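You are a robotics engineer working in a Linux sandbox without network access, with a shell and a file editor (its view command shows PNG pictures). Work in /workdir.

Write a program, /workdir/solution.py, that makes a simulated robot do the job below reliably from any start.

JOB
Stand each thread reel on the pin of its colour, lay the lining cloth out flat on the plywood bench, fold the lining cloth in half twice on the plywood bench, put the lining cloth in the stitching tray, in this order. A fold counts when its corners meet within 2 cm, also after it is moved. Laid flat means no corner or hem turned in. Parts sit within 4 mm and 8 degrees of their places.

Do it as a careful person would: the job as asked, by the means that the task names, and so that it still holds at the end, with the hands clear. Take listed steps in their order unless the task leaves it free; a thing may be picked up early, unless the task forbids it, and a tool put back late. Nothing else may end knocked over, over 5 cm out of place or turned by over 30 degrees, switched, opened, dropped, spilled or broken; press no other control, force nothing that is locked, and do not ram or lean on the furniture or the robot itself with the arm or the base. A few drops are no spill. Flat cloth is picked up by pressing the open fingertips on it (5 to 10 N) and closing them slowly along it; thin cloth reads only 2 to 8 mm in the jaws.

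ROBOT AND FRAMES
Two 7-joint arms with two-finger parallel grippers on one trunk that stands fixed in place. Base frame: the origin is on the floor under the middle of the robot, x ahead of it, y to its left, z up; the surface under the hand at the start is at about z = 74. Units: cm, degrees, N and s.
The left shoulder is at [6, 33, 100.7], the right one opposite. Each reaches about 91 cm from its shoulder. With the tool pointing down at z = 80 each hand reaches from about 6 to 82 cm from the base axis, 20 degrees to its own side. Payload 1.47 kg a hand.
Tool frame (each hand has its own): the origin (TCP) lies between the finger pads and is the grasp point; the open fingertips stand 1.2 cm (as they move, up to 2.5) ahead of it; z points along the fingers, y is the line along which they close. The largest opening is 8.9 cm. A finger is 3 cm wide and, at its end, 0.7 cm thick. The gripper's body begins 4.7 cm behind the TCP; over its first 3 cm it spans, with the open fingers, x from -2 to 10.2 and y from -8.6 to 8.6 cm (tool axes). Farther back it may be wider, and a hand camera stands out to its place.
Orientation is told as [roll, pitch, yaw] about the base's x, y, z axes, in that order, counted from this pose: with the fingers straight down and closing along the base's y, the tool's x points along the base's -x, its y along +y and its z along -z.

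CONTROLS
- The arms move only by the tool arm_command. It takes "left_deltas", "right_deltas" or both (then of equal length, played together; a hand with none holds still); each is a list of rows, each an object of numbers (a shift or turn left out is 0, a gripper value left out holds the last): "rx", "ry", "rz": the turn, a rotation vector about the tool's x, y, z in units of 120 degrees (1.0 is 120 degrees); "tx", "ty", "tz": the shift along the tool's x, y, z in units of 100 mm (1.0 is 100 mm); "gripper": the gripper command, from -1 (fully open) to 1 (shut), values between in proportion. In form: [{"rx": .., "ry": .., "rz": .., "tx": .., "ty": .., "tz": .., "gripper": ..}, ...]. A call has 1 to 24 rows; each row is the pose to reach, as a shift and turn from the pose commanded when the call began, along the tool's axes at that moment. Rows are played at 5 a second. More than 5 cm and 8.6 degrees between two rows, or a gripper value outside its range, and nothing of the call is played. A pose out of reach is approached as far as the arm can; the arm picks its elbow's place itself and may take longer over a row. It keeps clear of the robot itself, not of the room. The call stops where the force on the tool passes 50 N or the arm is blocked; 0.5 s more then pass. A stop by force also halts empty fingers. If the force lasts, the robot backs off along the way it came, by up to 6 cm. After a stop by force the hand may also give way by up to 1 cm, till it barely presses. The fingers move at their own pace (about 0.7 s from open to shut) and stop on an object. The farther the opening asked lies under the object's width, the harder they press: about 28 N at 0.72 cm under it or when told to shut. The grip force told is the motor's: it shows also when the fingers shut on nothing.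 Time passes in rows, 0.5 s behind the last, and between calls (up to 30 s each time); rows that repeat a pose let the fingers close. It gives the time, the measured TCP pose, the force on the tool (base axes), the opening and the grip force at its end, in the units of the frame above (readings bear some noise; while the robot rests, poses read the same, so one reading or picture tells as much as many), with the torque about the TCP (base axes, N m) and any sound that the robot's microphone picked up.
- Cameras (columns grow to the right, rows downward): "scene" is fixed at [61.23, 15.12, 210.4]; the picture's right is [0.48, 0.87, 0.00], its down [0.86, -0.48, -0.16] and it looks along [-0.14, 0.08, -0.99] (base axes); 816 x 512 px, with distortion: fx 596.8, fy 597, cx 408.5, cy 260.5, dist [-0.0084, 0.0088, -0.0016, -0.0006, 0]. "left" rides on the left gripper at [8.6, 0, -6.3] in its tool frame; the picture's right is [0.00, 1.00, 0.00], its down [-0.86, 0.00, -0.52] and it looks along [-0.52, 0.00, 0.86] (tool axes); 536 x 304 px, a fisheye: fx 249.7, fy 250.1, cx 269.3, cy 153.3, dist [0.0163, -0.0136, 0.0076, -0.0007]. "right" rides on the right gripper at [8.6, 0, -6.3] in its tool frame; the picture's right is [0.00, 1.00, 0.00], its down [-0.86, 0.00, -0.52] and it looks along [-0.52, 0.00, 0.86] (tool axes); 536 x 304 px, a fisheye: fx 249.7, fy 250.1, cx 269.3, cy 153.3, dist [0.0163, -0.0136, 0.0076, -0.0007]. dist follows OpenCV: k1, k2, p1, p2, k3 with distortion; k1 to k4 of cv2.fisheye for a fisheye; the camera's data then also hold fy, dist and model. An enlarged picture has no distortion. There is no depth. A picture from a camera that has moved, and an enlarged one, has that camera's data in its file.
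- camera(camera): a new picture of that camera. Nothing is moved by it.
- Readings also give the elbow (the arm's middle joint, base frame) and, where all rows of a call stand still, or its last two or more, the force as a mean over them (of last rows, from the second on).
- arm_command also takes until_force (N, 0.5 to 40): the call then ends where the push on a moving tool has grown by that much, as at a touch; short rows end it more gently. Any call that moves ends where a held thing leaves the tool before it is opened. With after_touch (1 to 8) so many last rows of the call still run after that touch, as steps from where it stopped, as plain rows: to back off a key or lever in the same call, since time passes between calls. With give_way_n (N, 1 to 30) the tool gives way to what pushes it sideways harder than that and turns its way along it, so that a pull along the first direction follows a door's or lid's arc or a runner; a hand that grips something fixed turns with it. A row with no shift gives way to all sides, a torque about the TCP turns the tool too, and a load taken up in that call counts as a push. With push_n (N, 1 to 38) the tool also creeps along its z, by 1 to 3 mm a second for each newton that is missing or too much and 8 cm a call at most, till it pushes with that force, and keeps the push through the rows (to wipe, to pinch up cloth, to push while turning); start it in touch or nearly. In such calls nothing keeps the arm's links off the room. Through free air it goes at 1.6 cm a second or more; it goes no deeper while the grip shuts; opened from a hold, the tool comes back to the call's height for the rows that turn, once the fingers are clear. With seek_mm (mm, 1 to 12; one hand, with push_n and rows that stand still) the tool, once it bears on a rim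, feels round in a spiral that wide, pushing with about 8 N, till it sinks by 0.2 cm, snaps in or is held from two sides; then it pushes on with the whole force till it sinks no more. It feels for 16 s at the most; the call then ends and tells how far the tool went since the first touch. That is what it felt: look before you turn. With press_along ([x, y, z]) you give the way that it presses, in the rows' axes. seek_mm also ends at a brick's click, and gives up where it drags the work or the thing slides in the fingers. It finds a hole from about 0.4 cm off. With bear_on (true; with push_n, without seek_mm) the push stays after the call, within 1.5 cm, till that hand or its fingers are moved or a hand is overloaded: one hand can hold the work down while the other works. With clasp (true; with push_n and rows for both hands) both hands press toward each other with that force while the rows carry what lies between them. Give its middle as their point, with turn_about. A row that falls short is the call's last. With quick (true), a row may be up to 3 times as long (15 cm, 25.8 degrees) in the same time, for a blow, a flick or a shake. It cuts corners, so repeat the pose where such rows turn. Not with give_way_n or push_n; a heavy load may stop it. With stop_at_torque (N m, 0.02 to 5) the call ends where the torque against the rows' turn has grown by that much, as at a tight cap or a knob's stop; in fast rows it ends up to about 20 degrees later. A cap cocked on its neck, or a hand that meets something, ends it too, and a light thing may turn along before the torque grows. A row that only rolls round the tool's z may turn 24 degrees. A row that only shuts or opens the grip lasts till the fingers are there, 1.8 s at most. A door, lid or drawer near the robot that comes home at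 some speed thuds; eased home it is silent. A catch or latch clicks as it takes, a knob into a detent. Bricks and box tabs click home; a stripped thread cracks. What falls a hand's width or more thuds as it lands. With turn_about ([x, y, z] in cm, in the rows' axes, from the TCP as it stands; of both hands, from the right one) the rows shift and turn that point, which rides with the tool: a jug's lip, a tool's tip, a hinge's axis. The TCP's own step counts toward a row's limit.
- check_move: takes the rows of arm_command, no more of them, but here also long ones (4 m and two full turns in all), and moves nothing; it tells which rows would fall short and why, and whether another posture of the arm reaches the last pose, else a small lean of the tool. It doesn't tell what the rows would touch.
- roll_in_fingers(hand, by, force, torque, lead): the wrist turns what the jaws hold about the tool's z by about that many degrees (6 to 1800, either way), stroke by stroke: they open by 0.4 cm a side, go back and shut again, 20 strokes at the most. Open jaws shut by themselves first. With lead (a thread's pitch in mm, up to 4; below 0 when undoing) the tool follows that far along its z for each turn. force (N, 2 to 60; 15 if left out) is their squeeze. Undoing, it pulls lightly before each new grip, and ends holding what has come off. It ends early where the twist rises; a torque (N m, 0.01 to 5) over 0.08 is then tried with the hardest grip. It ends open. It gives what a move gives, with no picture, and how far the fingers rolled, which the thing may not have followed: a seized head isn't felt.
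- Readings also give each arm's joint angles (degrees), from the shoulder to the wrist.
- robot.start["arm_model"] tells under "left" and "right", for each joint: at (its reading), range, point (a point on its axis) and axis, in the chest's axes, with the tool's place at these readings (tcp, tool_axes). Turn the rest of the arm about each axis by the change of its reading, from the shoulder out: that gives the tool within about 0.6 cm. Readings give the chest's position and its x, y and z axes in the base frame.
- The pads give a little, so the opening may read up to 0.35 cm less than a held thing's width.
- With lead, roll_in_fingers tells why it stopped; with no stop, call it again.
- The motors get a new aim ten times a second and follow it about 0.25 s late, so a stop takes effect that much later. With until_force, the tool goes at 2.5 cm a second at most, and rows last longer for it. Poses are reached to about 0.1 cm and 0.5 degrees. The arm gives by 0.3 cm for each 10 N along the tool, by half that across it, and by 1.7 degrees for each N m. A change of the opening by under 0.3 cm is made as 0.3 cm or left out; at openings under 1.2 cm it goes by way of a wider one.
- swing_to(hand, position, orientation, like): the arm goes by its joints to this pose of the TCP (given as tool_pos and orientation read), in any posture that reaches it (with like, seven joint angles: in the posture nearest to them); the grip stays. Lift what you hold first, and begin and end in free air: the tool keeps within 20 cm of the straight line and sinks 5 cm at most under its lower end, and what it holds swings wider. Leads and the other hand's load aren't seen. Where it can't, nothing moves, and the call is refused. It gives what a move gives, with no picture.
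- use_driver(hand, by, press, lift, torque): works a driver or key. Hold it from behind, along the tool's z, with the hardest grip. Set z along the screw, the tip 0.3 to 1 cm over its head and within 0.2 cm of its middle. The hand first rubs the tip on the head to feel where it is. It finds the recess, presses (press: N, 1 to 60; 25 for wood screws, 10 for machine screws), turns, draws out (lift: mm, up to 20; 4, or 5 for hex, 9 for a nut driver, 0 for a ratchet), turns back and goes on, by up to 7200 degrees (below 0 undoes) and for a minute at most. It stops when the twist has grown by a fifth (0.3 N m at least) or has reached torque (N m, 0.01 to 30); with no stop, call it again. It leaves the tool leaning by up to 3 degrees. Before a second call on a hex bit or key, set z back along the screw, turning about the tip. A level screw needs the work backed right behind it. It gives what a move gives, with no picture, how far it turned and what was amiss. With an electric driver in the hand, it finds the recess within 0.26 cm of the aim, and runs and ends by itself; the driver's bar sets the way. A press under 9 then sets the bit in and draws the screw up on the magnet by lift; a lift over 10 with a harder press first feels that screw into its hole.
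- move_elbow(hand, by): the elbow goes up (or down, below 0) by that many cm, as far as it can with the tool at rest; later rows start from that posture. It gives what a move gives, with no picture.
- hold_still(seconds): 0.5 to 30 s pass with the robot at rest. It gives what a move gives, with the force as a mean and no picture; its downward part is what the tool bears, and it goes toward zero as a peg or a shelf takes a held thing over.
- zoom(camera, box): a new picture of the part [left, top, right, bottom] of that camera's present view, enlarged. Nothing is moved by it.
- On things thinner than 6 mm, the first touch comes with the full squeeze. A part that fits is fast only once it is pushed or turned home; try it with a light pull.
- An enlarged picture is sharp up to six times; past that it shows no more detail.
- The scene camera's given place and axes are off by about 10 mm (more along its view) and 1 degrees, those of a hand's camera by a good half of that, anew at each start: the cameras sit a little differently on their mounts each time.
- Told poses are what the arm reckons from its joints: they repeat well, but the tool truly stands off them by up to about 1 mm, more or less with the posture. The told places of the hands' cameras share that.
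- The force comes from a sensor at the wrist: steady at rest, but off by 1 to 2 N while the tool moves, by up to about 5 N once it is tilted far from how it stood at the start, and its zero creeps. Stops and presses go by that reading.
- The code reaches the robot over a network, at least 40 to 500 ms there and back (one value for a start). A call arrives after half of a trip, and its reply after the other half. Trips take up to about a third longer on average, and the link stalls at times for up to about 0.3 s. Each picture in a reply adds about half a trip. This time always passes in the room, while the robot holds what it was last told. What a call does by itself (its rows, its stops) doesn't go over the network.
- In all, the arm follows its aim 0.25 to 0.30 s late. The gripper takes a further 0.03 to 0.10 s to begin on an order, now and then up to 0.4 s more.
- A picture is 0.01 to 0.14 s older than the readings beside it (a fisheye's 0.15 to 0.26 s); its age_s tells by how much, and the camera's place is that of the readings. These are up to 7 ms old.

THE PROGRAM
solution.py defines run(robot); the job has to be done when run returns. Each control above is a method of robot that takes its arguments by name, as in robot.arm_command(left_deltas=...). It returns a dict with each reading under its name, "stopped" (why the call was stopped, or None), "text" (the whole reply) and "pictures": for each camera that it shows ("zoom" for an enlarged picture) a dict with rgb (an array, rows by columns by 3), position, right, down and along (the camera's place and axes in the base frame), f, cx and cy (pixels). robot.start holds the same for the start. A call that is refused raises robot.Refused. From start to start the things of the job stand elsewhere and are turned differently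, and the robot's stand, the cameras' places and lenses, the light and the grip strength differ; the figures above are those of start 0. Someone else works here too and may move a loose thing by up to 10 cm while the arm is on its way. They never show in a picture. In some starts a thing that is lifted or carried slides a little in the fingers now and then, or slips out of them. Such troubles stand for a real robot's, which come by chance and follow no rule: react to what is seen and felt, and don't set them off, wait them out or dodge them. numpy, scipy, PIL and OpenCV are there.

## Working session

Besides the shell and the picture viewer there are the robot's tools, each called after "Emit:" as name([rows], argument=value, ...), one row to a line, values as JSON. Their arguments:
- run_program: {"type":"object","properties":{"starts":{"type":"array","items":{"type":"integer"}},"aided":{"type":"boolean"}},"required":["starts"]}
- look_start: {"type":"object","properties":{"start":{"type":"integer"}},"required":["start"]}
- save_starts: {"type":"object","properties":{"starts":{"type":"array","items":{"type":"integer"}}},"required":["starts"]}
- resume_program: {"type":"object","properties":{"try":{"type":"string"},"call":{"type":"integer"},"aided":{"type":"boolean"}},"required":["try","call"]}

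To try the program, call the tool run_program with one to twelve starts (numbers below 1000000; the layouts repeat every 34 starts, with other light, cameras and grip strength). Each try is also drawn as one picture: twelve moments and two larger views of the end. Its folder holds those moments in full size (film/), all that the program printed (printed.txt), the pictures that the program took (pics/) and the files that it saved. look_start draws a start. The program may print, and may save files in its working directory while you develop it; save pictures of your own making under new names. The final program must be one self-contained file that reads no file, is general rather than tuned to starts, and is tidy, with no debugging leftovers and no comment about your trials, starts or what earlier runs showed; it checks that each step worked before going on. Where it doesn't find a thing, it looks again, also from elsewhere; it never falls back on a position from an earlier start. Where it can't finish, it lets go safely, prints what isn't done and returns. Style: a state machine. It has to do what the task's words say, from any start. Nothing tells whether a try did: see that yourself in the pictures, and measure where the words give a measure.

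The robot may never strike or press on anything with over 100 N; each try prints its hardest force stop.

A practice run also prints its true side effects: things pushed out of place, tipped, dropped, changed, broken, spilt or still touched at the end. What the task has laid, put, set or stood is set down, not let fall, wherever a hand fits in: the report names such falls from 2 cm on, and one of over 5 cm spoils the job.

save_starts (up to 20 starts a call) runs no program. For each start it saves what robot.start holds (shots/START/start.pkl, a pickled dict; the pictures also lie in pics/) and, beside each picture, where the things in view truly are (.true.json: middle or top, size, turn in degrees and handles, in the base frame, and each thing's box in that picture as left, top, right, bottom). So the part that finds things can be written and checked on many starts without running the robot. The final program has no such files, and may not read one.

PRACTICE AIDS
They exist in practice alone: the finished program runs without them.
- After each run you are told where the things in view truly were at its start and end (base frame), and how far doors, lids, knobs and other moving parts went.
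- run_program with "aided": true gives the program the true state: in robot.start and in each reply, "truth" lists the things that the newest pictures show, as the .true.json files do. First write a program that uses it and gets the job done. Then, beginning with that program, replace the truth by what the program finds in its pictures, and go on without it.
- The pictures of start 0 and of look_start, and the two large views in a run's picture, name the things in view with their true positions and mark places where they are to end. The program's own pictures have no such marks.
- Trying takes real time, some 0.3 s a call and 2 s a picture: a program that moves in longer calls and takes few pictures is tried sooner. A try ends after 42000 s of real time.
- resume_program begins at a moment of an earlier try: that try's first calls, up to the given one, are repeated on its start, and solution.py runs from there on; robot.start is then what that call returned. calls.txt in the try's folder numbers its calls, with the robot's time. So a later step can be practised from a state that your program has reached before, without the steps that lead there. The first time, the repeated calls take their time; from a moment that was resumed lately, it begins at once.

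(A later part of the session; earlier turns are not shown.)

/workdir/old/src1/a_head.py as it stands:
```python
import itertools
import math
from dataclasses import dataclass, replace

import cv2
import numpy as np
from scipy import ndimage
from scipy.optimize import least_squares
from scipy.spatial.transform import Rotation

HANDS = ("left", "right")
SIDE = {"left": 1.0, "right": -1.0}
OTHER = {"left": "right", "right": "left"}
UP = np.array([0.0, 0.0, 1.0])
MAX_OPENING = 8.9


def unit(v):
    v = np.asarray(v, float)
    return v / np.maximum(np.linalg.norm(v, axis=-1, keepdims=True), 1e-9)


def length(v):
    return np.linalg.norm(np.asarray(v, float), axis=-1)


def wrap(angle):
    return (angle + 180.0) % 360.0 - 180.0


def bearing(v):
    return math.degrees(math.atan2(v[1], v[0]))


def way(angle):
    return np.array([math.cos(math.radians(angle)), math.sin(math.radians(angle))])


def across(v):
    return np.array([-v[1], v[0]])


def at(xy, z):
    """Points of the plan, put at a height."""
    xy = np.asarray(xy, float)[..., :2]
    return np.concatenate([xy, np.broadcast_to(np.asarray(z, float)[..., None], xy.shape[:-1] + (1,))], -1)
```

```bash
cd /workdir; wc -l src/*.py exp/*.py dev/*.py | tail -60; cat src/a_head.py src/b_arm.py
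```

```text
    69 src/a_head.py
   214 src/b_arm.py
   268 src/c_body.py
   139 src/d_view.py
   191 src/e_find.py
   132 src/e_outline.py
   216 src/f_world.py
   340 src/g_reels.py
   387 src/h_cloth.py
    38 src/z_main.py
    79 exp/dbg.py
    33 exp/e1.py
    31 exp/e2.py
    98 exp/e3.py
    12 exp/x1.py
    20 dev/c1.py
    24 dev/c2.py
    18 dev/c3.py
    27 dev/common.py
    21 dev/diag.py
     4 dev/ed.py
    37 dev/ikfit.py
    14 dev/lay.py
    23 dev/lib.py
    35 dev/mock.py
    15 dev/mockc.py
    25 dev/mockd.py
    19 dev/mont.py
    19 dev/ns.py
    12 dev/ov.py
    11 dev/rack.py
    10 dev/recal.py
    18 dev/room.py
    21 dev/seat.py
    13 dev/t1.py
    15 dev/tab.py
    18 dev/tips.py
     5 dev/zs.py
  2671 total
import itertools
import math
from collections import Counter
from dataclasses import dataclass, replace
from functools import cached_property

import cv2
import numpy as np
from scipy import ndimage
from scipy.optimize import least_squares
from scipy.spatial.transform import Rotation

HANDS = ("left", "right")
SIDE = {"left": 1.0, "right": -1.0}
OTHER = {"left": "right", "right": "left"}
UP = np.array([0.0, 0.0, 1.0])
MAX_OPENING = 8.9

# Sizes of the things of the job, in cm.
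BENCH_Z, BENCH_DEPTH, BENCH_WIDTH = 74.0, 79.0, 116.5
BOARD_HALF, BOARD_THICKNESS = (15.0, 4.0), 0.9
REEL_RADIUS, REEL_HEIGHT, BORE_RADIUS = 1.5, 5.6, 0.46
TRAY_HALF, TRAY_RIM_Z, TRAY_FLOOR_Z = (14.0, 19.0), 77.5, 74.5
TRAY_BAY, TRAY_BAY_HALF = (0.0, -3.5), (13.0, 14.5)
PIN_ROW, PIN_SPACING, PIN_TOP_Z = 14.7, 5.4, 79.5
DISC_RADIUS, DISC_Z = 2.2, 76.0
CLOTH_SIDES, CLOTH_THICKNESS = (37.1, 43.0), 0.2
COLOURS = ("pink", "black", "white", "blue", "yellow")


def unit(v):
    v = np.asarray(v, float)
    return v / np.maximum(np.linalg.norm(v, axis=-1, keepdims=True), 1e-9)


def length(v):
    return np.linalg.norm(np.asarray(v, float), axis=-1)


def wrap(angle):
    return (angle + 180.0) % 360.0 - 180.0


def bearing(v):
    return math.degrees(math.atan2(v[1], v[0]))


def way(angle):
    return np.array([math.cos(math.radians(angle)), math.sin(math.radians(angle))])


def across(v):
    return np.array([-v[1], v[0]])


def at(xy, z):
    """Points of the plan, put at a height."""
    xy = np.asarray(xy, float)[..., :2]
    return np.concatenate([xy, np.broadcast_to(np.asarray(z, float)[..., None], xy.shape[:-1] + (1,))], -1)


def turning(vector):
    """The matrix of a rotation vector in degrees."""
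    return cv2.Rodrigues(np.radians(np.asarray(vector, float)))[0]


def spokes(count):
    angles = np.arange(count) * 2 * np.pi / count
    return np.column_stack([np.cos(angles), np.sin(angles)])


# ---------------------------------------------------------------- arm model

# The stretched right arm, seen from its shoulder; the left one is its mirror image.
JOINT_POINTS = np.array([[0, 0, 0], [0, 0, 0], [0, 0, 29.3], [5.25, 0, 29.3],
                         [-2.5, 0, 63.55], [-2.5, 0, 63.55], [-10.1, 0, 73.25]])
TCP_POINT = np.array([-10.1, 0, 88.25])
JOINT_LOW = np.array([-168, -110, -168, 22, -168, -88, -168])
JOINT_HIGH = np.array([168, 112, 168, 171, 168, 170, 168])
# Balls that cover the links: link, middle, radius.
ARM_BALLS = np.array([
    [1, 0, 6, 0, 7], [1, 0, 5, 9, 6], [1, 0, 0, 17, 6], [2, 2, 1, 24, 6], [2, 5.25, 2, 29.3, 6],
    [3, 5.25, -7, 29.3, 6], [3, 1, -7, 34, 5.5], [3, -2.5, -4, 38, 5.5], [3, -2.5, 0, 42, 5.5],
    [4, -2.5, 0, 48, 5], [4, -2.5, -3.5, 54, 4], [4, -2.5, -6, 59, 4], [4, -2.5, -5, 63.55, 5],
    [5, -2.5, 0, 63.55, 5], [5, -2.5, 5, 63.55, 5], [5, -10.1, 4, 63.55, 5], [5, -10.1, 0, 64.5, 5],
    [5, -10.1, 0, 70, 5]])
# Balls that cover the gripper and its camera, in the tool's frame.
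HAND_BALLS = np.array([
    [0, 0, -13, 4.2], [0, 2.6, -9.5, 3], [0, -2.6, -9.5, 3], [0, 0, -6.7, 2.2],
    [5.5, 0, -12, 1.8], [8.8, 0, -10, 1.8], [9.0, 1.0, -7.0, 2.2], [9.0, -1.0, -7.0, 2.2], [-4, 0, -13, 2.2]])
# The same for a finger: x, out from its pad, back from its tip, radius.
FINGER_BALLS = np.array([
    [1.05, 0.35, 0.5, 0.55], [-1.05, 0.35, 0.5, 0.55], [0, 0.35, 0.5, 0.55],
    [0.9, 0.6, 1.9, 0.75], [-0.9, 0.6, 1.9, 0.75], [0.7, 0.9, 3.4, 1.0], [-0.7, 0.9, 3.4, 1.0],
    [0, 1.3, 4.9, 1.5], [0.9, 2.6, 6.2, 1.6], [-0.9, 2.6, 6.2, 1.6]])


@dataclass(frozen=True)
class Pose:
    """A tool pose. heading: the bearing of the camera's side with the fingers down.
    lean: the way in which the fingers are then tipped, as long as the angle in degrees."""
    pos: np.ndarray
    heading: float
    lean: tuple = (0.0, 0.0)

    @cached_property
    def axes(self):
        c, s = way(self.heading)
        upright = np.array([[c, s, 0.0], [s, -c, 0.0], [0.0, 0.0, -1.0]])
        return turning([self.lean[1], -self.lean[0], 0.0]) @ upright

    @staticmethod
    def tilted(pos, heading, tilt=0.0):
        return Pose(np.asarray(pos, float), heading, tuple(tilt * way(heading)))

    @staticmethod
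    def from_axes(pos, axes):
        lean = unit(axes[:2, 2]) * math.degrees(math.acos(np.clip(-axes[2, 2], -1, 1)))
        return Pose(np.asarray(pos, float), bearing(axes[:, 0] @ turning([lean[1], -lean[0], 0.0])), tuple(lean))

    def to(self, pos):
        return replace(self, pos=np.asarray(pos, float))

    def shifted(self, by):
        by = np.asarray(by, float)
        return self.to(self.pos + (by if len(by) == 3 else at(by, 0.0)))

    def raised(self, by):
        return self.shifted(by * UP)

    def at_height(self, z):
        return self.to(at(self.pos, z))

    def touching(self, point, opening=0.0):
        """The same turn, with the fingertips over a point and their lowest corner at its height."""
        x, y, z = self.axes.T
        return self.to(point + (1.5 * abs(x[2]) + (opening / 2 + 0.7) * abs(y[2])) * UP - tip_ahead(opening) * z)

    def leaning(self, by):
        return replace(self, lean=tuple(np.add(self.lean, by)))

    @property
    def tips(self):
        return self.pos + tip_ahead(0.0) * self.axes[:, 2]

    def blend(self, other, t):
        lean = np.array(self.lean) * (1 - t) + np.array(other.lean) * t
        return Pose(self.pos * (1 - t) + other.pos * t,
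                    self.heading * (1 - t) + other.heading * t, tuple(lean))


def tip_ahead(opening):
    """How far the fingertips stand ahead of the TCP; they swing on links of 5.5 cm."""
    return np.sqrt(5.5 ** 2 - (np.asarray(opening) / 2 - 0.9) ** 2) - 3.0


class Arm:
    """Kinematics of one arm, for many postures (rows of joint angles) at once."""

    def __init__(self, hand, chest):
        self.side = SIDE[hand]
        self.shoulder = np.asarray(chest) + [6.0, 33.0 * self.side, 0.0]

    def outward(self, pos):
        return bearing(np.asarray(pos)[:2] - self.shoulder[:2])

    def unwound(self, pose, roll=0.0):
        """The same pose, with its heading within half a turn of where a roll of the wrist points."""
        near = self.outward(pose.pos) + self.side * roll
        return replace(pose, heading=near + wrap(pose.heading - near))

    def links(self, joints):
        """Each link's turn and the place of its joint."""
        count = len(joints)
        turn = np.broadcast_to(np.eye(3), (count, 3, 3))
        place = np.broadcast_to(self.shoulder, (count, 3))
        turns, places = [], []
        for k in range(7):
            place = place + turn @ (JOINT_POINTS[k] - JOINT_POINTS[max(k - 1, 0)])
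            angle = np.radians(joints[:, k]) * (1.0 if k % 2 else -self.side)
            a, b, fixed = (2, 0, 1) if k % 2 else (0, 1, 2)
            step = np.zeros((count, 3, 3))
            step[:, fixed, fixed] = 1.0
            step[:, a, a] = step[:, b, b] = np.cos(angle)
            step[:, b, a] = np.sin(angle)
            step[:, a, b] = -step[:, b, a]
            turn = turn @ step
            turns.append(turn)
            places.append(place)
        return np.stack(turns, 1), np.stack(places, 1)

    @staticmethod
    def tool(turns, places):
        return places[:, 6] + turns[:, 6] @ (TCP_POINT - JOINT_POINTS[6]), turns[:, 6] * [-1.0, -1.0, 1.0]

    def step_toward(self, joints, pos, axes, swivel=None):
        """One least-motion step toward tool poses. With swivel (degrees, outward positive)
        the elbow is steered too. Returns the new joints and the miss before the step, in cm."""
        turns, places = self.links(joints)
        tcp, tool_axes = self.tool(turns, places)
        spin = np.where((np.arange(7) % 2 == 1)[:, None], turns[..., 1], -self.side * turns[..., 2])
        jacobian = np.concatenate([np.cross(spin, tcp[:, None] - places) / 50.0, spin], 2)
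        twist = 0.5 * np.cross(tool_axes, axes, axis=1).sum(2)
        error = np.concatenate([(pos - tcp) / 50.0, twist], 1)
        miss = 50.0 * length(error)
        if swivel is not None:
            tips = np.cross(spin, spin[:, 3:4])[..., 2:] * (np.arange(7) < 3)[:, None]
            wanted = -self.side * np.sin(np.radians(swivel))
            jacobian = np.concatenate([jacobian, 0.3 * tips], 2)
            error = np.column_stack([error, 0.3 * (wanted - spin[:, 3, 2])])
        damping = 1e-4 + 0.05 * np.square(error).sum(1)
        normal = jacobian.transpose(0, 2, 1) @ jacobian + damping[:, None, None] * np.eye(error.shape[1])
        return joints + np.degrees(jacobian @ np.linalg.solve(normal, error[..., None]))[..., 0], miss

    def wrist(self, pos, axes):
        """For tool poses: the way out from the shoulder, the tool's tilt that way, and how far out
        and up the wrist is."""
        back = pos - 24.7 * axes[..., 2] - self.shoulder
        out = unit(back[:, :2])
        tilt = np.arctan2((axes[:, :2, 2] * out).sum(1), -axes[:, 2, 2])
        return out, tilt, length(back[:, :2]) - 7.6 * np.cos(tilt), back[:, 2] - 7.6 * np.sin(tilt)

    def reaching(self, point, heading, lean=(0.0, 0.0)):
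        """The pose with the shut fingertips at a point; it leans outward as far as the reach demands."""
        for more in range(0, 91, 6):
            pose = Pose(point, heading, lean).leaning(more * way(self.outward(point))).touching(point)
            if np.hypot(*self.wrist(pose.pos[None], pose.axes[None])[2:])[0] < 62.0:
                break
        return pose

    def solve(self, poses, swivel=0.0):
        """Elbow-up postures for poses, and which of them are reached within the joints' ranges."""
        pos = np.array([p.pos for p in poses])
        axes = np.array([p.axes for p in poses])
        out, tilt, radius, height = self.wrist(pos, axes)
        span = np.clip(np.hypot(radius, height), 12.0, 63.5)
        upper, fore = 29.77, 35.12
        shoulder = np.degrees(np.arctan2(radius, height)
                              - np.arccos((upper ** 2 + span ** 2 - fore ** 2) / (2 * upper * span))) - 10.2
        elbow = 202.9 - np.degrees(np.arccos((upper ** 2 + fore ** 2 - span ** 2) / (2 * upper * fore)))
        facing = np.degrees(np.arctan2(out[:, 1], out[:, 0]))
        roll = wrap(np.array([p.heading for p in poses]) - facing)
        zero = np.zeros(len(poses))
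        joints = np.column_stack([-self.side * facing, shoulder, zero, elbow, zero,
                                  180 - np.degrees(tilt) - shoulder - elbow, self.side * roll])
        for _ in range(14):
            joints, miss = self.step_toward(joints, pos, axes, swivel)
        return joints, (miss < 0.1) & self.in_range(joints)

    def follow(self, joints, paths):
        """The postures by which the arm follows paths (equally long lists of poses) from first
        postures, and which of the paths it can keep to."""
        postures, kept = [joints], np.ones(len(joints), bool)
        for poses in zip(*paths):
            pos, axes = np.array([p.pos for p in poses]), np.array([p.axes for p in poses])
            for _ in range(5):
                joints, miss = self.step_toward(joints, pos, axes)
            postures.append(joints)
            kept &= (miss < 0.2) & self.in_range(joints)
        return np.stack(postures, 1), kept

    @staticmethod
    def in_range(joints):
        """Within the joints' ranges, and away from where shoulder or wrist lose a freedom."""
        sines, cosines = np.sin(np.radians(joints)) ** 2, np.cos(np.radians(joints)) ** 2
        return (((joints > JOINT_LOW) & (joints < JOINT_HIGH)).all(-1)
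                & (sines[..., 1] + cosines[..., 2] > 0.25) & (sines[..., 5] + cosines[..., 4] > 0.15))

    def balls(self, joints, opening):
        """Middles and radii of the balls that cover arm, hand and fingers, in that order."""
        turns, places = self.links(joints)
        link = ARM_BALLS[:, 0].astype(int)
        offsets = ARM_BALLS[:, 1:4] * [1.0, -self.side, 1.0] - JOINT_POINTS[link]
        middles = places[:, link] + (turns[:, link] @ offsets[..., None])[..., 0]
        hand, radii = hand_balls(*self.tool(turns, places), opening)
        return np.concatenate([middles, hand], 1), np.concatenate([ARM_BALLS[:, 4], radii])


def hand_balls(pos, axes, opening):
    x, out, back, radius = FINGER_BALLS.T
    fingers = [np.column_stack([x, s * (opening / 2 + out), tip_ahead(opening) - back, radius]) for s in (1, -1)]
    balls = np.vstack([HAND_BALLS, *fingers])
    return pos[:, None] + balls[:, :3] @ axes.transpose(0, 2, 1), balls[:, 3]
```

```bash
cd /workdir; cat src/c_body.py
```

```text
# ---------------------------------------------------------------- motion

SWIVELS = (0.0, -25.0, 25.0)


class Setback(Exception):
    """A step has not gone as planned; the state machine looks again and decides anew."""


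def block(centre, half=(0.0, 0.0), top=300.0, bottom=0.0, yaw=0.0, rounding=0.0):
    """An upright obstacle: a box in the plan, grown by rounding."""
    return [centre[0], centre[1], *half, *way(yaw), rounding, bottom, top]


def gaps(points, blocks):
    """The distance of each point from the nearest block; below zero inside."""
    nearest = np.full(points.shape[:-1], np.inf)
    for x, y, half_x, half_y, c, s, rounding, bottom, top in blocks:
        dx, dy = points[..., 0] - x, points[..., 1] - y
        a, b = np.abs(c * dx + s * dy) - half_x, np.abs(c * dy - s * dx) - half_y
        side = np.hypot(np.maximum(a, 0), np.maximum(b, 0)) + np.minimum(np.maximum(a, b), 0) - rounding
        over = np.maximum(points[..., 2] - top, bottom - points[..., 2])
        gap = np.hypot(np.maximum(side, 0), np.maximum(over, 0)) + np.minimum(np.maximum(side, over), 0)
        nearest = np.minimum(nearest, gap)
    return nearest


def apart(balls, other_balls):
    """The room to spare between the balls of the two arms, for each pair of postures."""
    (middles, radii), (others, other_radii) = balls, other_balls
    squares = (np.square(middles).sum(2)[:, :, None] + np.square(others).sum(2)[:, None]
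               - 2 * middles @ others.transpose(0, 2, 1))
    return (np.sqrt(np.maximum(squares, 0)) - radii[:, None] - other_radii).min((1, 2)) - 2.0


def between(keys, counts):
    """The poses along key poses, so many to each leg."""
    return [a.blend(b, k / n) for a, b, n in zip(keys, keys[1:], counts) for k in range(1, n + 1)]


def steps_needed(a, b, shift, turn):
    turned = abs(b.heading - a.heading) + length(np.subtract(b.lean, a.lean))
    return max(1, math.ceil(max(length(b.pos - a.pos) / shift, turned / turn)))


def leg_counts(options):
    """How many poses each leg needs to be checked at, whichever of the options is taken."""
    return np.max([[steps_needed(a, b, 4.0, 12.0) for a, b in zip(keys, keys[1:])]
                   for _, keys, *_ in options], 0).astype(int)


@dataclass
class Route:
    """Key poses for a hand, the postures along them, and the least room to spare in cm."""
    hand: str
    keys: list
    postures: np.ndarray
    room: float
    cost: float
    note: object = None

    @property
    def price(self):
        return self.cost + 40 * max(0.0, 1.0 - self.room)


def total_price(routes):
    return sum(route.price for route in routes)


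class Body:
    """The two arms: their readings, and moves that keep clear of the blocks around them."""

    MARGINS = np.repeat([2.0, 0.7, 0.1], [len(ARM_BALLS), len(HAND_BALLS), 2 * len(FINGER_BALLS)])

    def __init__(self, robot):
        self.robot = robot
        self.readings = dict(robot.start)
        self.arm = {h: Arm(h, robot.start["chest position"]) for h in HANDS}

    def call(self, control, **arguments):
        reply = getattr(self.robot, control)(**arguments)
        self.readings.update(reply)
        return reply

    @staticmethod
    def check(reply):
        if reply["stopped"]:
            raise Setback(reply["stopped"])

    def opening(self, hand):
        return self.readings[hand + "_width"]

    def force(self, hand):
        return np.array(self.readings[hand + "_ft_force"])

    def joints(self, hand):
        return np.array(self.readings[hand + "_joint angles"], float)

    def pose(self, hand):
        """The measured pose; its heading is unwound as the wrist joint is."""
        turn = Rotation.from_euler("xyz", self.readings[hand + "_orientation"], degrees=True)
        pose = Pose.from_axes(self.readings[hand + "_tool_pos"], turn.as_matrix() * [-1.0, 1.0, -1.0])
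        return self.arm[hand].unwound(pose, self.joints(hand)[6])

    # Planning.

    def room(self, hand, postures, opening, blocks, other=None):
        """For each posture, the room to spare among blocks and beside the other arm's postures."""
        middles, radii = self.arm[hand].balls(postures.reshape(-1, 7), opening)
        spare = gaps(middles, blocks) - radii - self.MARGINS
        solid = len(ARM_BALLS) + len(HAND_BALLS)
        above = middles[:, :solid, 2] - BENCH_Z - (radii + self.MARGINS)[:solid]
        room = np.minimum(spare.min(1), above.min(1))
        if other is not None:
            room = np.minimum(room, apart((middles, radii), self.arm[OTHER[hand]].balls(other.reshape(-1, 7), opening)))
        return room.reshape(postures.shape[:-1])

    def routes(self, hand, options, opening, blocks, other=None, counts=None, onward=False):
        """The routes for those options that a hand can follow, from any posture or onward from its
        present one. An option is a cost, a list of key poses and perhaps a note."""
        arm = self.arm[hand]
        if onward:
            swivels, first = np.zeros(len(options)), np.tile(self.joints(hand), (len(options), 1))
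        else:
            swivels = np.repeat(SWIVELS, len(options))
            first, reached = arm.solve([option[1][0] for option in options] * len(SWIVELS), swivels)
            options = list(itertools.compress(options * len(SWIVELS), reached))
            swivels, first = swivels[reached], first[reached]
        if not options:
            return []
        counts = leg_counts(options) if counts is None else counts
        postures, kept = arm.follow(first, [between(option[1], counts) for option in options])
        if not kept.any():
            return []
        rooms = self.room(hand, postures[kept], opening, blocks, other).min(1)
        return [Route(hand, options[k][1], postures[k], room, options[k][0] + abs(swivels[k]) / 10, *options[k][2:])
                for k, room in zip(np.flatnonzero(kept), rooms)]

    def clear_route(self, hand, options, opening, blocks, **how):
        """The cheapest route with room to spare, or None."""
        options = sorted(options, key=lambda option: option[0])
        for first in range(0, len(options), 40):
            routes = [r for r in self.routes(hand, options[first:first + 40], opening, blocks, **how) if r.room > 0]
            if routes:
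                return min(routes, key=lambda route: route.price)
        return None

    def best_route(self, hand, options, opening, blocks):
        """The same beside the other arm as it stands; there has to be one."""
        route = self.clear_route(hand, options, opening, blocks, other=self.joints(OTHER[hand]))
        if route is None:
            raise Setback(f"no clear route for the {hand} hand")
        return route

    def routes_together(self, options, opening, blocks, **how):
        """The cheapest routes that hands can follow in step, given options for each; none if there are none."""
        counts = leg_counts(itertools.chain(*options.values()))
        choices = []
        for hand in sorted(options, reverse=True):
            choices.append([route for route in self.routes(hand, options[hand], opening, blocks, counts=counts, **how)
                            if route.room > 0])
            if not choices[-1]:
                return []
        balls = {id(route): self.arm[route.hand].balls(route.postures, opening) for route in itertools.chain(*choices)}
        for routes in sorted(itertools.product(*choices), key=total_price)[:400]:
            first = routes[0]
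            if all(apart(balls[id(first)], balls[id(route)]).min() > 0 for route in routes[1:]):
                return list(routes)
        return []

    def swing_room(self, hand, starts, ends, blocks):
        """The room to spare along swings between postures."""
        shares = np.linspace(0.0, 1.0, 17)[:, None]
        postures = starts[:, None] * (1 - shares) + ends[:, None] * shares
        return self.room(hand, postures, self.opening(hand), blocks, self.joints(OTHER[hand]))

    # Moving.

    def swing(self, hand, posture, splits=3):
        """Goes to a posture by the joints, in parts if the tool would stray far from a straight line."""
        arm = self.arm[hand]
        postures = np.linspace(self.joints(hand), posture, 9)
        pos, axes = arm.tool(*arm.links(postures))
        strays = length(pos - np.linspace(pos[0], pos[-1], 9)).max() > 19 or pos[:, 2].min() < pos[::8, 2].min() - 4
        if not (strays and splits):
            orientation = Rotation.from_matrix(axes[-1] * [-1.0, 1.0, -1.0]).as_euler("xyz", degrees=True)
            try:
                return self.check(self.call("swing_to", hand=hand, position=pos[-1].tolist(),
                                            orientation=orientation.tolist(), like=posture.tolist()))
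            except self.robot.Refused:
                if not splits:
                    raise
        self.swing(hand, postures[4], splits - 1)
        return self.swing(hand, posture, splits - 1)

    def travel(self, route, blocks):
        """Swings a hand to the beginning of a route, by way of another posture if need be."""
        hand, arm = route.hand, self.arm[route.hand]
        start, end = self.joints(hand)[None], route.postures[:1]
        direct = self.swing_room(hand, start, end, blocks)[0]
        needed = min(direct[0] - 0.5, direct[-1] - 0.5, 0.0)
        if direct.min() < needed:
            here, there = self.pose(hand), route.keys[0]
            poses = [here.blend(there, t).shifted([ahead, aside, up]) for aside in (0.0, -12.0)
                     for ahead in (0.0, 10.0, -12.0) for up in (4.0, 10.0, -5.0) for t in (0.5, 0.0, 1.0)]
            stops, reached = arm.solve(poses * len(SWIVELS), np.repeat(SWIVELS, len(poses)))
            room = np.minimum(self.swing_room(hand, start, stops, blocks), self.swing_room(hand, stops, end, blocks))
            room = np.where(reached, np.minimum(room.min(1), needed), -np.inf)
            if max(room.max(), direct.min()) < needed - 1.0:
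                raise Setback(f"no clear way for the {hand} arm")
            if room.max() > direct.min():
                self.swing(hand, stops[room.argmax()])
        self.swing(hand, end[0])

    def withdraw(self, hand, height, blocks):
        """Takes a hand up to a height, by the way that leaves most room."""
        here = self.pose(hand)
        ends = [here.at_height(max(height, here.pos[2])).shifted(by) for by in [(0.0, 0.0), *5.0 * spokes(8)]]
        starts = np.tile(self.joints(hand), (len(ends), 1))
        postures, kept = self.arm[hand].follow(starts, [between([here, end], [6]) for end in ends])
        room = self.room(hand, postures, self.opening(hand), blocks, self.joints(OTHER[hand]))
        self.attempt({hand: ends[np.argmax(np.minimum(room, 0.0).mean(1) + kept)]}, speed=12.0)

    def play(self, tracks, **options):
        """Plays lists of (pose, opening), a list for each hand. Returns the last reply."""
        count = len(next(iter(tracks.values())))
        for first in range(0, count, 24):
            rows = {h + "_deltas": self.rows(t[first - 1][0] if first else self.pose(h), t[first:first + 24])
                    for h, t in tracks.items()}
            reply = self.call("arm_command", **rows, **options)
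            if reply["stopped"]:
                break
        return reply

    @staticmethod
    def rows(now, track):
        back = now.axes.T
        rows = []
        for pose, opening in track:
            shift = back @ (pose.pos - now.pos) / 10.0
            turn = Rotation.from_matrix(back @ pose.axes).as_rotvec(degrees=True) / 120.0
            row = dict(zip(("tx", "ty", "tz", "rx", "ry", "rz"), map(float, (*shift, *turn))))
            if opening is not None:
                row["gripper"] = float(np.clip(1.0 - 2.0 * opening / MAX_OPENING, -1.0, 1.0))
            rows.append(row)
        return rows

    def attempt(self, *legs, speed=22.0, **options):
        """Goes through legs and returns the last reply. A leg maps hands to poses and may hold
        "speed" (cm/s), "open" (hands to openings) and "wait" (seconds at its end)."""
        hands = [h for h in HANDS if any(h in leg or h in leg.get("open", {}) for leg in legs)]
        last = {h: self.pose(h) for h in hands}
        tracks = {h: [] for h in hands}
        for leg in legs:
            goal = {h: leg.get(h, last[h]) for h in hands}
            count = max(steps_needed(last[h], goal[h], leg.get("speed", speed) / 5.0, 7.5) for h in hands)
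            for h in hands:
                poses = between([last[h], goal[h]], [count]) + [goal[h]] * round(5 * leg.get("wait", 0))
                tracks[h] += [(pose, leg.get("open", {}).get(h)) for pose in poses]
            last = goal
        return self.play(tracks, **options)

    def move(self, *legs, **options):
        """The same for a move that must not be stopped."""
        self.check(self.attempt(*legs, **options))
```

```bash
cd /workdir; cat src/h_cloth.py
```

```text
# ---------------------------------------------------------------- states: the cloth

PINCH_OPENING, PINCH_DEPTH, PINCH_FORCE = 5.5, 4.0, 7.0
LETTING_OPENING, LETTING_Z = 4.5, BENCH_Z + 1.1
ARM_GIVE = 0.03  # cm for each newton


@dataclass(frozen=True)
class Pinch:
    """A hold on an edge of the cloth, which leaves its corner by the way along. One finger presses
    on the spot; the other sweeps the edge toward it, straight inward or askew by some degrees."""
    corner: np.ndarray
    along: np.ndarray
    inward: np.ndarray
    layers: int = 1
    inset: float = 2.0
    depth: float = PINCH_DEPTH
    skew: float = 0.0

    @property
    def sweep(self):
        return way(self.skew) @ [self.inward, self.along]

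    @property
    def spot(self):
        return self.corner + (self.inset + self.skew / 40) * self.along + self.depth * self.inward

    def seen_in(self, view, shown=(10.0, 8.0)):
        z = BENCH_Z + self.layers * CLOTH_THICKNESS / 2
        return replace(self, corner=find_corner(view, self.corner, (self.along, self.inward), shown, z))

    def pose(self, turn, opening, z):
        """The pose at an opening; it tips so that the outer finger is on the bench, under all layers."""
        tip = math.degrees(math.asin(TIP_PER_LAYER * (self.layers - 1) / (opening + 1.4)))
        return turn.leaning(tip * self.sweep).touching(at(self.spot - opening / 2 * self.sweep, z), opening)


TIP_PER_LAYER = 0.1


def corner_pinch(corners, k, toward, **how):
    """The pinch at one of four corners, on its edge toward the next (1) or the last one (-1)."""
    along = unit(corners[(k + toward) % 4] - corners[k % 4])
    return Pinch(corners[k % 4], along, toward * across(along), **how)


class ClothStates:
    """The states that lay the cloth out, fold it and put it in the tray."""

    def begin_cloth(self):
        self.place.heap = []
        self.fallback = self.recover_cloth
        return self.look_at_cloth

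    def look_at_cloth(self):
        """Tells from the cloth's outline how far the job has come, and so what is next."""
        last, self.cloth = self.cloth, self.place.cloth_outline()
        folds = self.folds_seen()
        self.folds = folds if folds is not None and folds <= self.folds_tried else None
        if self.folds is None:
            self.folds_tried = 0
            self.tries["stuck"] = self.tries["stuck"] + 1 if last and abs(self.cloth.area / last.area - 1) < 0.04 else 0
            return self.lift_cloth
        if self.folds < 2:
            return self.fold_cloth
        return None if self.place.in_tray(self.cloth.rim) else self.carry_cloth

    def folds_seen(self):
        """How often the cloth is neatly folded, 0 if it lies flat; None if it is neither."""
        sides = self.cloth.sides
        for halved in itertools.product((0, 1), (0, 1)):
            folds = sum(halved)
            wanted = np.tile(np.divide(CLOTH_SIDES, np.exp2(halved)), 2)
            off = min(np.abs(np.roll(sides, k) - wanted).max() for k in (0, 1))
            if max(off, self.cloth.unevenness) < (1.3, 2.0, 2.5)[folds]:
                return folds
        return None

    def cloth_blocks(self):
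        return self.place.blocks() + self.place.board_blocks()

    def cloth_routes(self, options, **how):
        if not all(options.values()):
            return []
        if len(options) == 1:
            how["other"] = self.place.parking(OTHER[next(iter(options))]).postures
        return self.body.routes_together(options, PINCH_OPENING, self.cloth_blocks(), **how)

    def pinch_options(self, hand, pinch, onward):
        """The ways to take a pinch and go on; onward yields costs and further poses for a pinch and a turn."""
        grips = []
        for skew, side, tilt in itertools.product((0.0, 40.0), (90, -90), (0, 14, -14, 28, -28, 42)):
            askew = replace(pinch, skew=skew)
            turn = self.body.arm[hand].unwound(Pose.tilted(at(askew.spot, BENCH_Z), bearing(askew.sweep) + side, tilt))
            grip = askew.pose(turn, PINCH_OPENING, BENCH_Z)
            cost = abs(tilt) + skew + 10 * (way(turn.heading) @ pinch.along > 0)
            grips.append((cost, [grip.at_height(TRAVEL_Z), grip], (askew, turn)))
        clear = [route.keys for route in self.body.routes(hand, grips, PINCH_OPENING, self.cloth_blocks()) if route.room > 0]
        grips = sorted((grip for grip in grips if any(grip[1] is keys for keys in clear)), key=lambda grip: grip[0])
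        return [(cost + more, keys + poses, (*note, *rest))
                for cost, keys, note in grips[:7] for more, poses, *rest in onward(*note)]

    def letting_go(self, hand, spot, heading, lean, ahead, z=LETTING_Z):
        """The poses to put a held edge down at a spot, stroke it out ahead and leave it."""
        down = self.body.arm[hand].reaching(at(spot, z), heading, lean)
        opened = down.touching(at(spot + LETTING_OPENING / 2 * ahead, z), LETTING_OPENING)
        stroked = opened.shifted(3.5 * ahead)
        return [down, opened, stroked, stroked.shifted(-3.0 * ahead).at_height(TRAVEL_Z)]

    def let_cloth_go(self, poses):
        """Follows the last poses of letting_go, a list for each hand."""
        opened, stroked, clear = ({hand: keys[k] for hand, keys in poses.items()} for k in (-3, -2, -1))
        self.holding = []
        self.body.move({**opened, "open": dict.fromkeys(poses, LETTING_OPENING), "speed": 3.0},
                       {**stroked, "speed": 6.0}, {hand: pose.raised(3.0) for hand, pose in stroked.items()}, clear)

    def approach(self, routes):
        for hand in set(HANDS) - {route.hand for route in routes}:
            self.place.park(hand)
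        for route in sorted(routes, key=lambda route: -route.keys[0].pos[0]):
            self.place.go(route)
        self.body.move({**{route.hand: route.keys[1].raised(7.0) for route in routes},
                        "open": {route.hand: PINCH_OPENING for route in routes}})

    def pinch(self, grips):
        """Presses the fingers on the cloth, shuts them along the bench and lifts a little.
        grips: for each hand a pinch and the turn of the tool. Notes the hands that hold the cloth."""
        body = self.body

        def poses(opening, z):
            return {hand: pinch.pose(turn, opening, z) for hand, (pinch, turn) in grips.items()}

        free = {hand: body.force(hand)[2] for hand in grips}
        body.move({**poses(PINCH_OPENING, BENCH_Z + 1.5), "open": dict.fromkeys(grips, PINCH_OPENING), "speed": 10.0},
                  {**poses(PINCH_OPENING, BENCH_Z), "speed": 3.0})
        tracks = {}
        for hand, (pinch, turn) in grips.items():
            z = BENCH_Z + ARM_GIVE * min(body.force(hand)[2] - free[hand] - PINCH_FORCE, 0.0)
            openings = [PINCH_OPENING, *np.linspace(PINCH_OPENING, 0.0, 11), 0.0, 0.0]
            tracks[hand] = [(pinch.pose(turn, opening, z), opening) for opening in openings]
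            tracks[hand] += [(turn.touching(at(pinch.spot, BENCH_Z + 2.0)).blend(tracks[hand][-1][0], t), 0.0)
                             for t in (0.67, 0.33, 0.0)]
        self.holding = sorted({*self.holding, *grips})
        body.check(body.play(tracks))
        self.holding = [hand for hand in self.holding if body.opening(hand) > 0.05]

    # Laying it out.

    def places_to_lay(self, width):
        """Frames for the cloth's near edge on the bare bench, the best first."""
        place = self.place
        depth = CLOTH_SIDES[int(width < np.mean(CLOTH_SIDES))]
        shape = Grid((0.0, -0.5), (1.01, 0.51), 1 / 16).points(0.0)[..., :2].reshape(-1, 2) * [depth, width]
        frames = [Frame(place.corner + [ahead, aside], turn) for ahead in (3.0, 5.5, 8.0, 11.0)
                  for aside in np.arange(45.0, 95.0) for turn in range(-20, 21, 4)]
        blocks = [block(place.tray.centre, TRAY_HALF, yaw=place.tray.yaw, rounding=1.0), *place.board_blocks()]
        points = np.array([frame.place(shape) for frame in frames])
        free = gaps(at(points, BENCH_Z - 30.0), blocks).min(1)
        front = points[..., 0].min(1)
        cost = (4 * np.maximum(2.5 - free, 0) - 0.3 * np.minimum(free, 6.0) + 6 * np.maximum(place.corner[0] + 2.5 - front, 0)
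                + 0.3 * np.abs(front - 27.0) + np.array([abs(f.yaw) / 5 + abs(f.centre[1]) / 10 for f in frames]))
        best = []
        for k in np.argsort(cost)[:400]:
            if all(length(frames[k].centre - f.centre) + abs(frames[k].yaw - f.yaw) / 4 > 2.4 for f in best):
                best.append(frames[k])
        return best[:14]

    def lift_routes(self, tips):
        """Routes on which hands take tips of the cloth and hold it up between them, ready to be stretched."""
        points = {hand: tip.point for hand, tip in tips.items()}
        middle = self.cloth.rim.mean(0)
        chords = {hand: points.get(OTHER[hand], middle) - points[hand] for hand in tips}
        width = np.clip(length(chords["left"]) - 5.0, 17.0, 30.0) if len(tips) == 2 else 0.0
        hang = self.places_to_lay(CLOTH_SIDES[0])[0].place([26.0, 0.0])
        options = {}
        for hand, tip in tips.items():
            toward = 1 if (tip.ways[0] - tip.ways[1]) @ chords[hand] > 0 else -1
            along = tip.ways[toward < 0]
            swing = wrap(-90 * SIDE[hand] - bearing(chords[hand])) + wrap(bearing(chords[hand]) - bearing(along))
            end = hang + [0.0, SIDE[hand] * width / 2]
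            turned = width / 2 * unit(unit(-chords[hand]) + [0.0, SIDE[hand]])
            midway = (np.mean(list(points.values()), 0) + hang) / 2 + turned

            def onward(pinch, turn, arm=self.body.arm[hand], swing=swing * (width > 0), midway=midway, end=end):
                for lean in (0.0, 25.0):
                    yield lean / 5, [turn.touching(at(pinch.spot, BENCH_Z + 9.0)),
                                     arm.reaching(at(midway, 102.0), turn.heading + swing / 2, lean * way(arm.outward(midway))),
                                     arm.reaching(at(end, 122.0), turn.heading + swing, lean * way(arm.outward(end)))]

            options[hand] = self.pinch_options(hand, Pinch(tip.point, along, toward * across(along)), onward)
        return self.cloth_routes(options)

    def lift_choices(self):
        """Yields lists of ways to take the cloth, the best first: by two tips, or else by one."""
        cloth = self.cloth
        pairs = [pair for pair in itertools.combinations(cloth.tips, 2) if length(pair[0].point - pair[1].point) > 17]
        pairs.sort(key=lambda pair: -cloth.worth(*pair))
        stuck = self.tries["stuck"] % 3
        for pair in pairs[stuck:8] if stuck < 2 or cloth.area > 0.85 * np.prod(CLOTH_SIDES) else []:
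            yield [dict(zip(HANDS, pair)), dict(zip(HANDS, pair[::-1]))]
        for tip in sorted(cloth.tips, key=lambda tip: -tip.quality):
            yield [{hand: tip} for hand in HANDS]

    def lift_cloth(self):
        """Takes the cloth by what look like the ends of an edge, holds it up and stretches it."""
        body = self.body
        plans = (list(filter(None, map(self.lift_routes, ways))) for ways in self.lift_choices())
        routes = min(next(filter(None, plans), [[]]), key=total_price)
        if not routes:
            raise Setback("no hand can take the lining cloth")
        self.approach(routes)
        self.pinch({route.hand: route.note for route in routes})
        missed = {r.hand: (replace(r.note[0], depth=6.0, inset=3.0), r.note[1]) for r in routes if r.hand not in self.holding}
        if missed:
            self.pinch(missed)
        if len(self.holding) < len(routes):
            raise Setback("the lining cloth is not in the fingers")
        body.move(*[{route.hand: route.keys[k] for route in routes} for k in (2, 3, 4)])
        if len(routes) == 2:
            spare = (np.hypot(*CLOTH_SIDES) - 6.0 - length(routes[0].keys[4].tips - routes[1].keys[4].tips)) / 2
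            body.attempt({r.hand: r.keys[4].shifted([0.0, SIDE[r.hand] * spare]) for r in routes}, speed=2.5,
                         until_force=2.5)
        return self.lay_cloth

    def lay_routes(self, frame, width):
        options = {}
        for hand in self.holding:
            arm, here = self.body.arm[hand], self.body.pose(hand)
            spot, back = frame.place([PINCH_DEPTH, SIDE[hand] * width / 2]), frame.axes[0]
            heading = here.heading + wrap(2 * (frame.yaw + 90 - here.heading)) / 2
            options[hand] = []
            for (run, height), lean in itertools.product(((54, 49), (49, 45), (44, 42), (38, 42)), (15, 0, -12)):
                keys = [here, arm.reaching(at(spot + run * back, BENCH_Z + height), heading),
                        arm.reaching(at(spot + 5.0 * back, BENCH_Z + 3.0), heading, lean * back)]
                options[hand].append((run, abs(lean - 15), keys + self.letting_go(hand, spot, heading, lean * back, -back)))
        for run in (54, 49, 44, 38):
            routes = self.cloth_routes({hand: [o[1:] for o in options[hand] if o[0] == run] for hand in options}, onward=True)
            if routes:
                return routes
        return []

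    def lay_cloth(self):
        """Lowers the hanging cloth while drawing it toward the robot, so that it trails out on the bench."""
        body = self.body
        self.holding = [hand for hand in self.holding if body.opening(hand) > 0.05]
        if not self.holding:
            return self.look_at_cloth
        for hand in set(HANDS) - set(self.holding):
            self.place.park(hand)
        width = length(body.pose("left").tips - body.pose("right").tips) - 0.8 if len(self.holding) == 2 else 0.0
        frames = self.places_to_lay(np.clip(width + 4.0, *CLOTH_SIDES))
        routes = next(filter(None, (self.lay_routes(frame, width) for frame in frames)), None)
        if not routes:
            raise Setback("there is no way to lay the lining cloth down")
        out, low, down = ({route.hand: route.keys[k] for route in routes} for k in (1, 2, 3))
        body.move({**out, "wait": 0.4}, low, {**down, "speed": 10.0})
        self.let_cloth_go({route.hand: route.keys for route in routes})
        return self.look_at_cloth

    # Folding it.

    def fold_poses(self, hand, pinch, turn, goal, lean):
        """The poses by which a pinched edge is turned over onto the edge of a goal, without dragging
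        what lies under it: the sum of the way gone and the height stays the same on the way down."""
        arm = self.body.arm[hand]
        goal = replace(goal, skew=pinch.skew, depth=pinch.depth - 0.25)
        travel = length(goal.spot - pinch.spot)
        swing = wrap(bearing(-goal.sweep) - bearing(pinch.sweep))
        lean = turning(swing * UP)[:2, :2] @ turn.lean * (not pinch.skew) + lean * goal.sweep
        z = BENCH_Z + 0.5 + 2 * pinch.layers * CLOTH_THICKNESS
        poses = []
        for share, height in ((0.2, 0.25 * travel), (0.55, 0.45 * travel + 1.0), (1.0, 1.8)):
            point = at(pinch.spot + share * (goal.spot - pinch.spot), z + height)
            poses.append(arm.reaching(point, turn.heading + share * swing, share * lean + (1 - share) * np.array(turn.lean)))
        return poses + self.letting_go(hand, goal.spot, turn.heading + swing, lean, -goal.sweep, z)

    def fold_routes(self, corners, side, layers):
        """The best routes for both hands to turn one side of a four-sided cloth onto the opposite one."""
        plans = []
        for hands in (HANDS, HANDS[::-1]):
            options = {}
            for hand, k, toward in zip(hands, (side, side + 1), (1, -1)):
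                pinch = corner_pinch(corners, k, toward, layers=layers)
                goal = corner_pinch(corners, k - toward, -toward, layers=layers)
                options[hand] = self.pinch_options(hand, pinch, lambda *grip: [
                    (abs(lean), self.fold_poses(hand, *grip, goal, lean), goal, lean) for lean in (0, 18, -18, -34)])
            plans.append(self.cloth_routes(options))
        return min(filter(None, plans), key=total_price, default=[])

    def plan_fold(self, corners, folds):
        """The price and the routes of the best next fold; a first one must leave a way for the second."""
        plans = [(math.inf, [])]
        sides = length(np.roll(corners, -1, 0) - corners)
        for side in np.argsort(sides)[:2] if folds else range(4):
            routes = self.fold_routes(corners, side, 2 ** folds)
            if routes:
                halved = np.roll(corners, -side, 0)
                halved[:2] = (halved[:2] + halved[:1:-1]) / 2
                plans.append((total_price(routes) + (0 if folds else min(self.plan_fold(halved, 1)[0], 1000)), routes))
        return min(plans, key=lambda plan: plan[0])

    def fold_cloth(self):
        body, place = self.body, self.place
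        _, routes = self.plan_fold(self.cloth.corners, self.folds)
        if not routes:
            return self.lift_cloth
        self.approach(routes)
        grips = {route.hand: (route.note[0].seen_in(place.look(route.hand)), route.note[1]) for route in routes}
        self.pinch(grips)
        missed = {hand: (replace(pinch, depth=5.0), turn) for hand, (pinch, turn) in grips.items() if hand not in self.holding}
        if missed:
            self.pinch(missed)
            grips.update(missed)
        if len(self.holding) < 2:
            raise Setback("the lining cloth is not in the fingers")
        self.folds_tried, self.fold_way = self.folds + 1, routes[0].note[0].inward
        goals, leans = ({route.hand: route.note[k] for route in routes} for k in (2, 3))
        for steps in ((0, 1), (2,)):
            poses = {hand: self.fold_poses(hand, *grips[hand], goals[hand], leans[hand]) for hand in HANDS}
            body.move(*[{hand: poses[hand][k] for hand in HANDS} for k in steps], speed=14.0)
            goals = {hand: goal.seen_in(place.look(hand), (10.0, 2.5)) for hand, goal in goals.items()}
        poses = {hand: self.fold_poses(hand, *grips[hand], goals[hand], leans[hand]) for hand in HANDS}
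        body.move({hand: poses[hand][3] for hand in HANDS}, speed=5.0)
        self.let_cloth_go(poses)
        return self.look_at_cloth

    # Putting it away.

    def carry_poses(self, hand, pinch, turn, span):
        """Yields costs and poses to lay the folded cloth, held at the middle of a side, in the tray."""
        arm, tray = self.body.arm[hand], self.place.tray
        hanging = span - pinch.depth
        for quarter, lean in itertools.product(range(4), (0.0, 20.0)):
            back = way(tray.yaw + 90 * quarter)
            swing = wrap(bearing(back) - bearing(pinch.inward))
            spot = tray.place(TRAY_BAY) + (pinch.depth - span / 2) * back
            start = hanging + TRAY_BAY_HALF[quarter % 2] - span / 2 - 1.8
            poses = [turn.touching(at(pinch.spot + 0.3 * hanging * pinch.inward, BENCH_Z + 0.7 * hanging)),
                     arm.reaching(at(pinch.spot + 0.5 * hanging * pinch.inward, 85.0 + hanging), turn.heading)]
            for run, z in ((start, 85.0 + hanging), (start, TRAY_FLOOR_Z + hanging + 1.0),
                           (0.55 * hanging, TRAY_FLOOR_Z + 0.72 * hanging), (0.13 * hanging, TRAY_FLOOR_Z + 0.3 * hanging),
                           (0.0, TRAY_FLOOR_Z + 0.9)):
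                poses.append(arm.reaching(at(spot + run * back, z), turn.heading + swing, lean * back * (run < start)))
            opened = poses[-1].touching(at(spot - LETTING_OPENING / 2 * back, TRAY_FLOOR_Z + 0.9), LETTING_OPENING)
            cost = abs(swing) / 10 + 1.5 * length(np.subtract(poses[-1].lean, 8 * back)) + 4 * (quarter % 2 == 0)
            yield cost, poses + [opened, opened, opened.at_height(TRAVEL_Z)]

    def carry_route(self, corners):
        """The best route for a hand to take the folded cloth by the middle of its last fold."""
        pinches = [corner_pinch(corners, k, 1, layers=4, inset=length(corners[k] - corners[k - 3]) / 2) for k in range(4)]
        pinch = max(pinches, key=lambda pinch: pinch.inward @ self.fold_way)
        span = 2 * (corners.mean(0) - pinch.corner) @ pinch.inward
        plans = [self.cloth_routes({hand: self.pinch_options(hand, pinch, lambda *grip: self.carry_poses(hand, *grip, span))})
                 for hand in HANDS]
        return min(itertools.chain(*plans), key=lambda route: route.price, default=None)

    def carry_cloth(self):
        body = self.body
        route = self.carry_route(self.cloth.corners)
        if route is None:
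            return self.lift_cloth
        hand = route.hand
        self.approach([route])
        self.pinch({hand: route.note})
        if not self.holding:
            raise Setback("the lining cloth is not in the fingers")
        body.move(*[{hand: pose} for pose in route.keys[2:5]], speed=14.0)
        body.move(*[{hand: pose} for pose in route.keys[5:9]], speed=9.0)
        self.let_cloth_go({hand: route.keys})
        return self.look_at_cloth

    def recover_cloth(self):
        """After a setback: a hanging cloth is laid down, a low one let go; then hands up and another look."""
        body = self.body
        self.holding = [hand for hand in self.holding if body.opening(hand) > 0.05]
        self.tries["hanging"] += 1
        if any(body.pose(hand).pos[2] > TRAVEL_Z for hand in self.holding) and self.tries["hanging"] % 3:
            return self.lay_cloth
        if self.holding:
            body.attempt({hand: body.pose(hand).at_height(BENCH_Z + 4.0) for hand in self.holding}, until_force=8)
            body.attempt({"open": dict.fromkeys(self.holding, PINCH_OPENING), "wait": 0.4})
            self.holding = []
        for hand in HANDS:
            body.withdraw(hand, TRAVEL_Z, self.place.blocks())
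        return self.look_at_cloth
```

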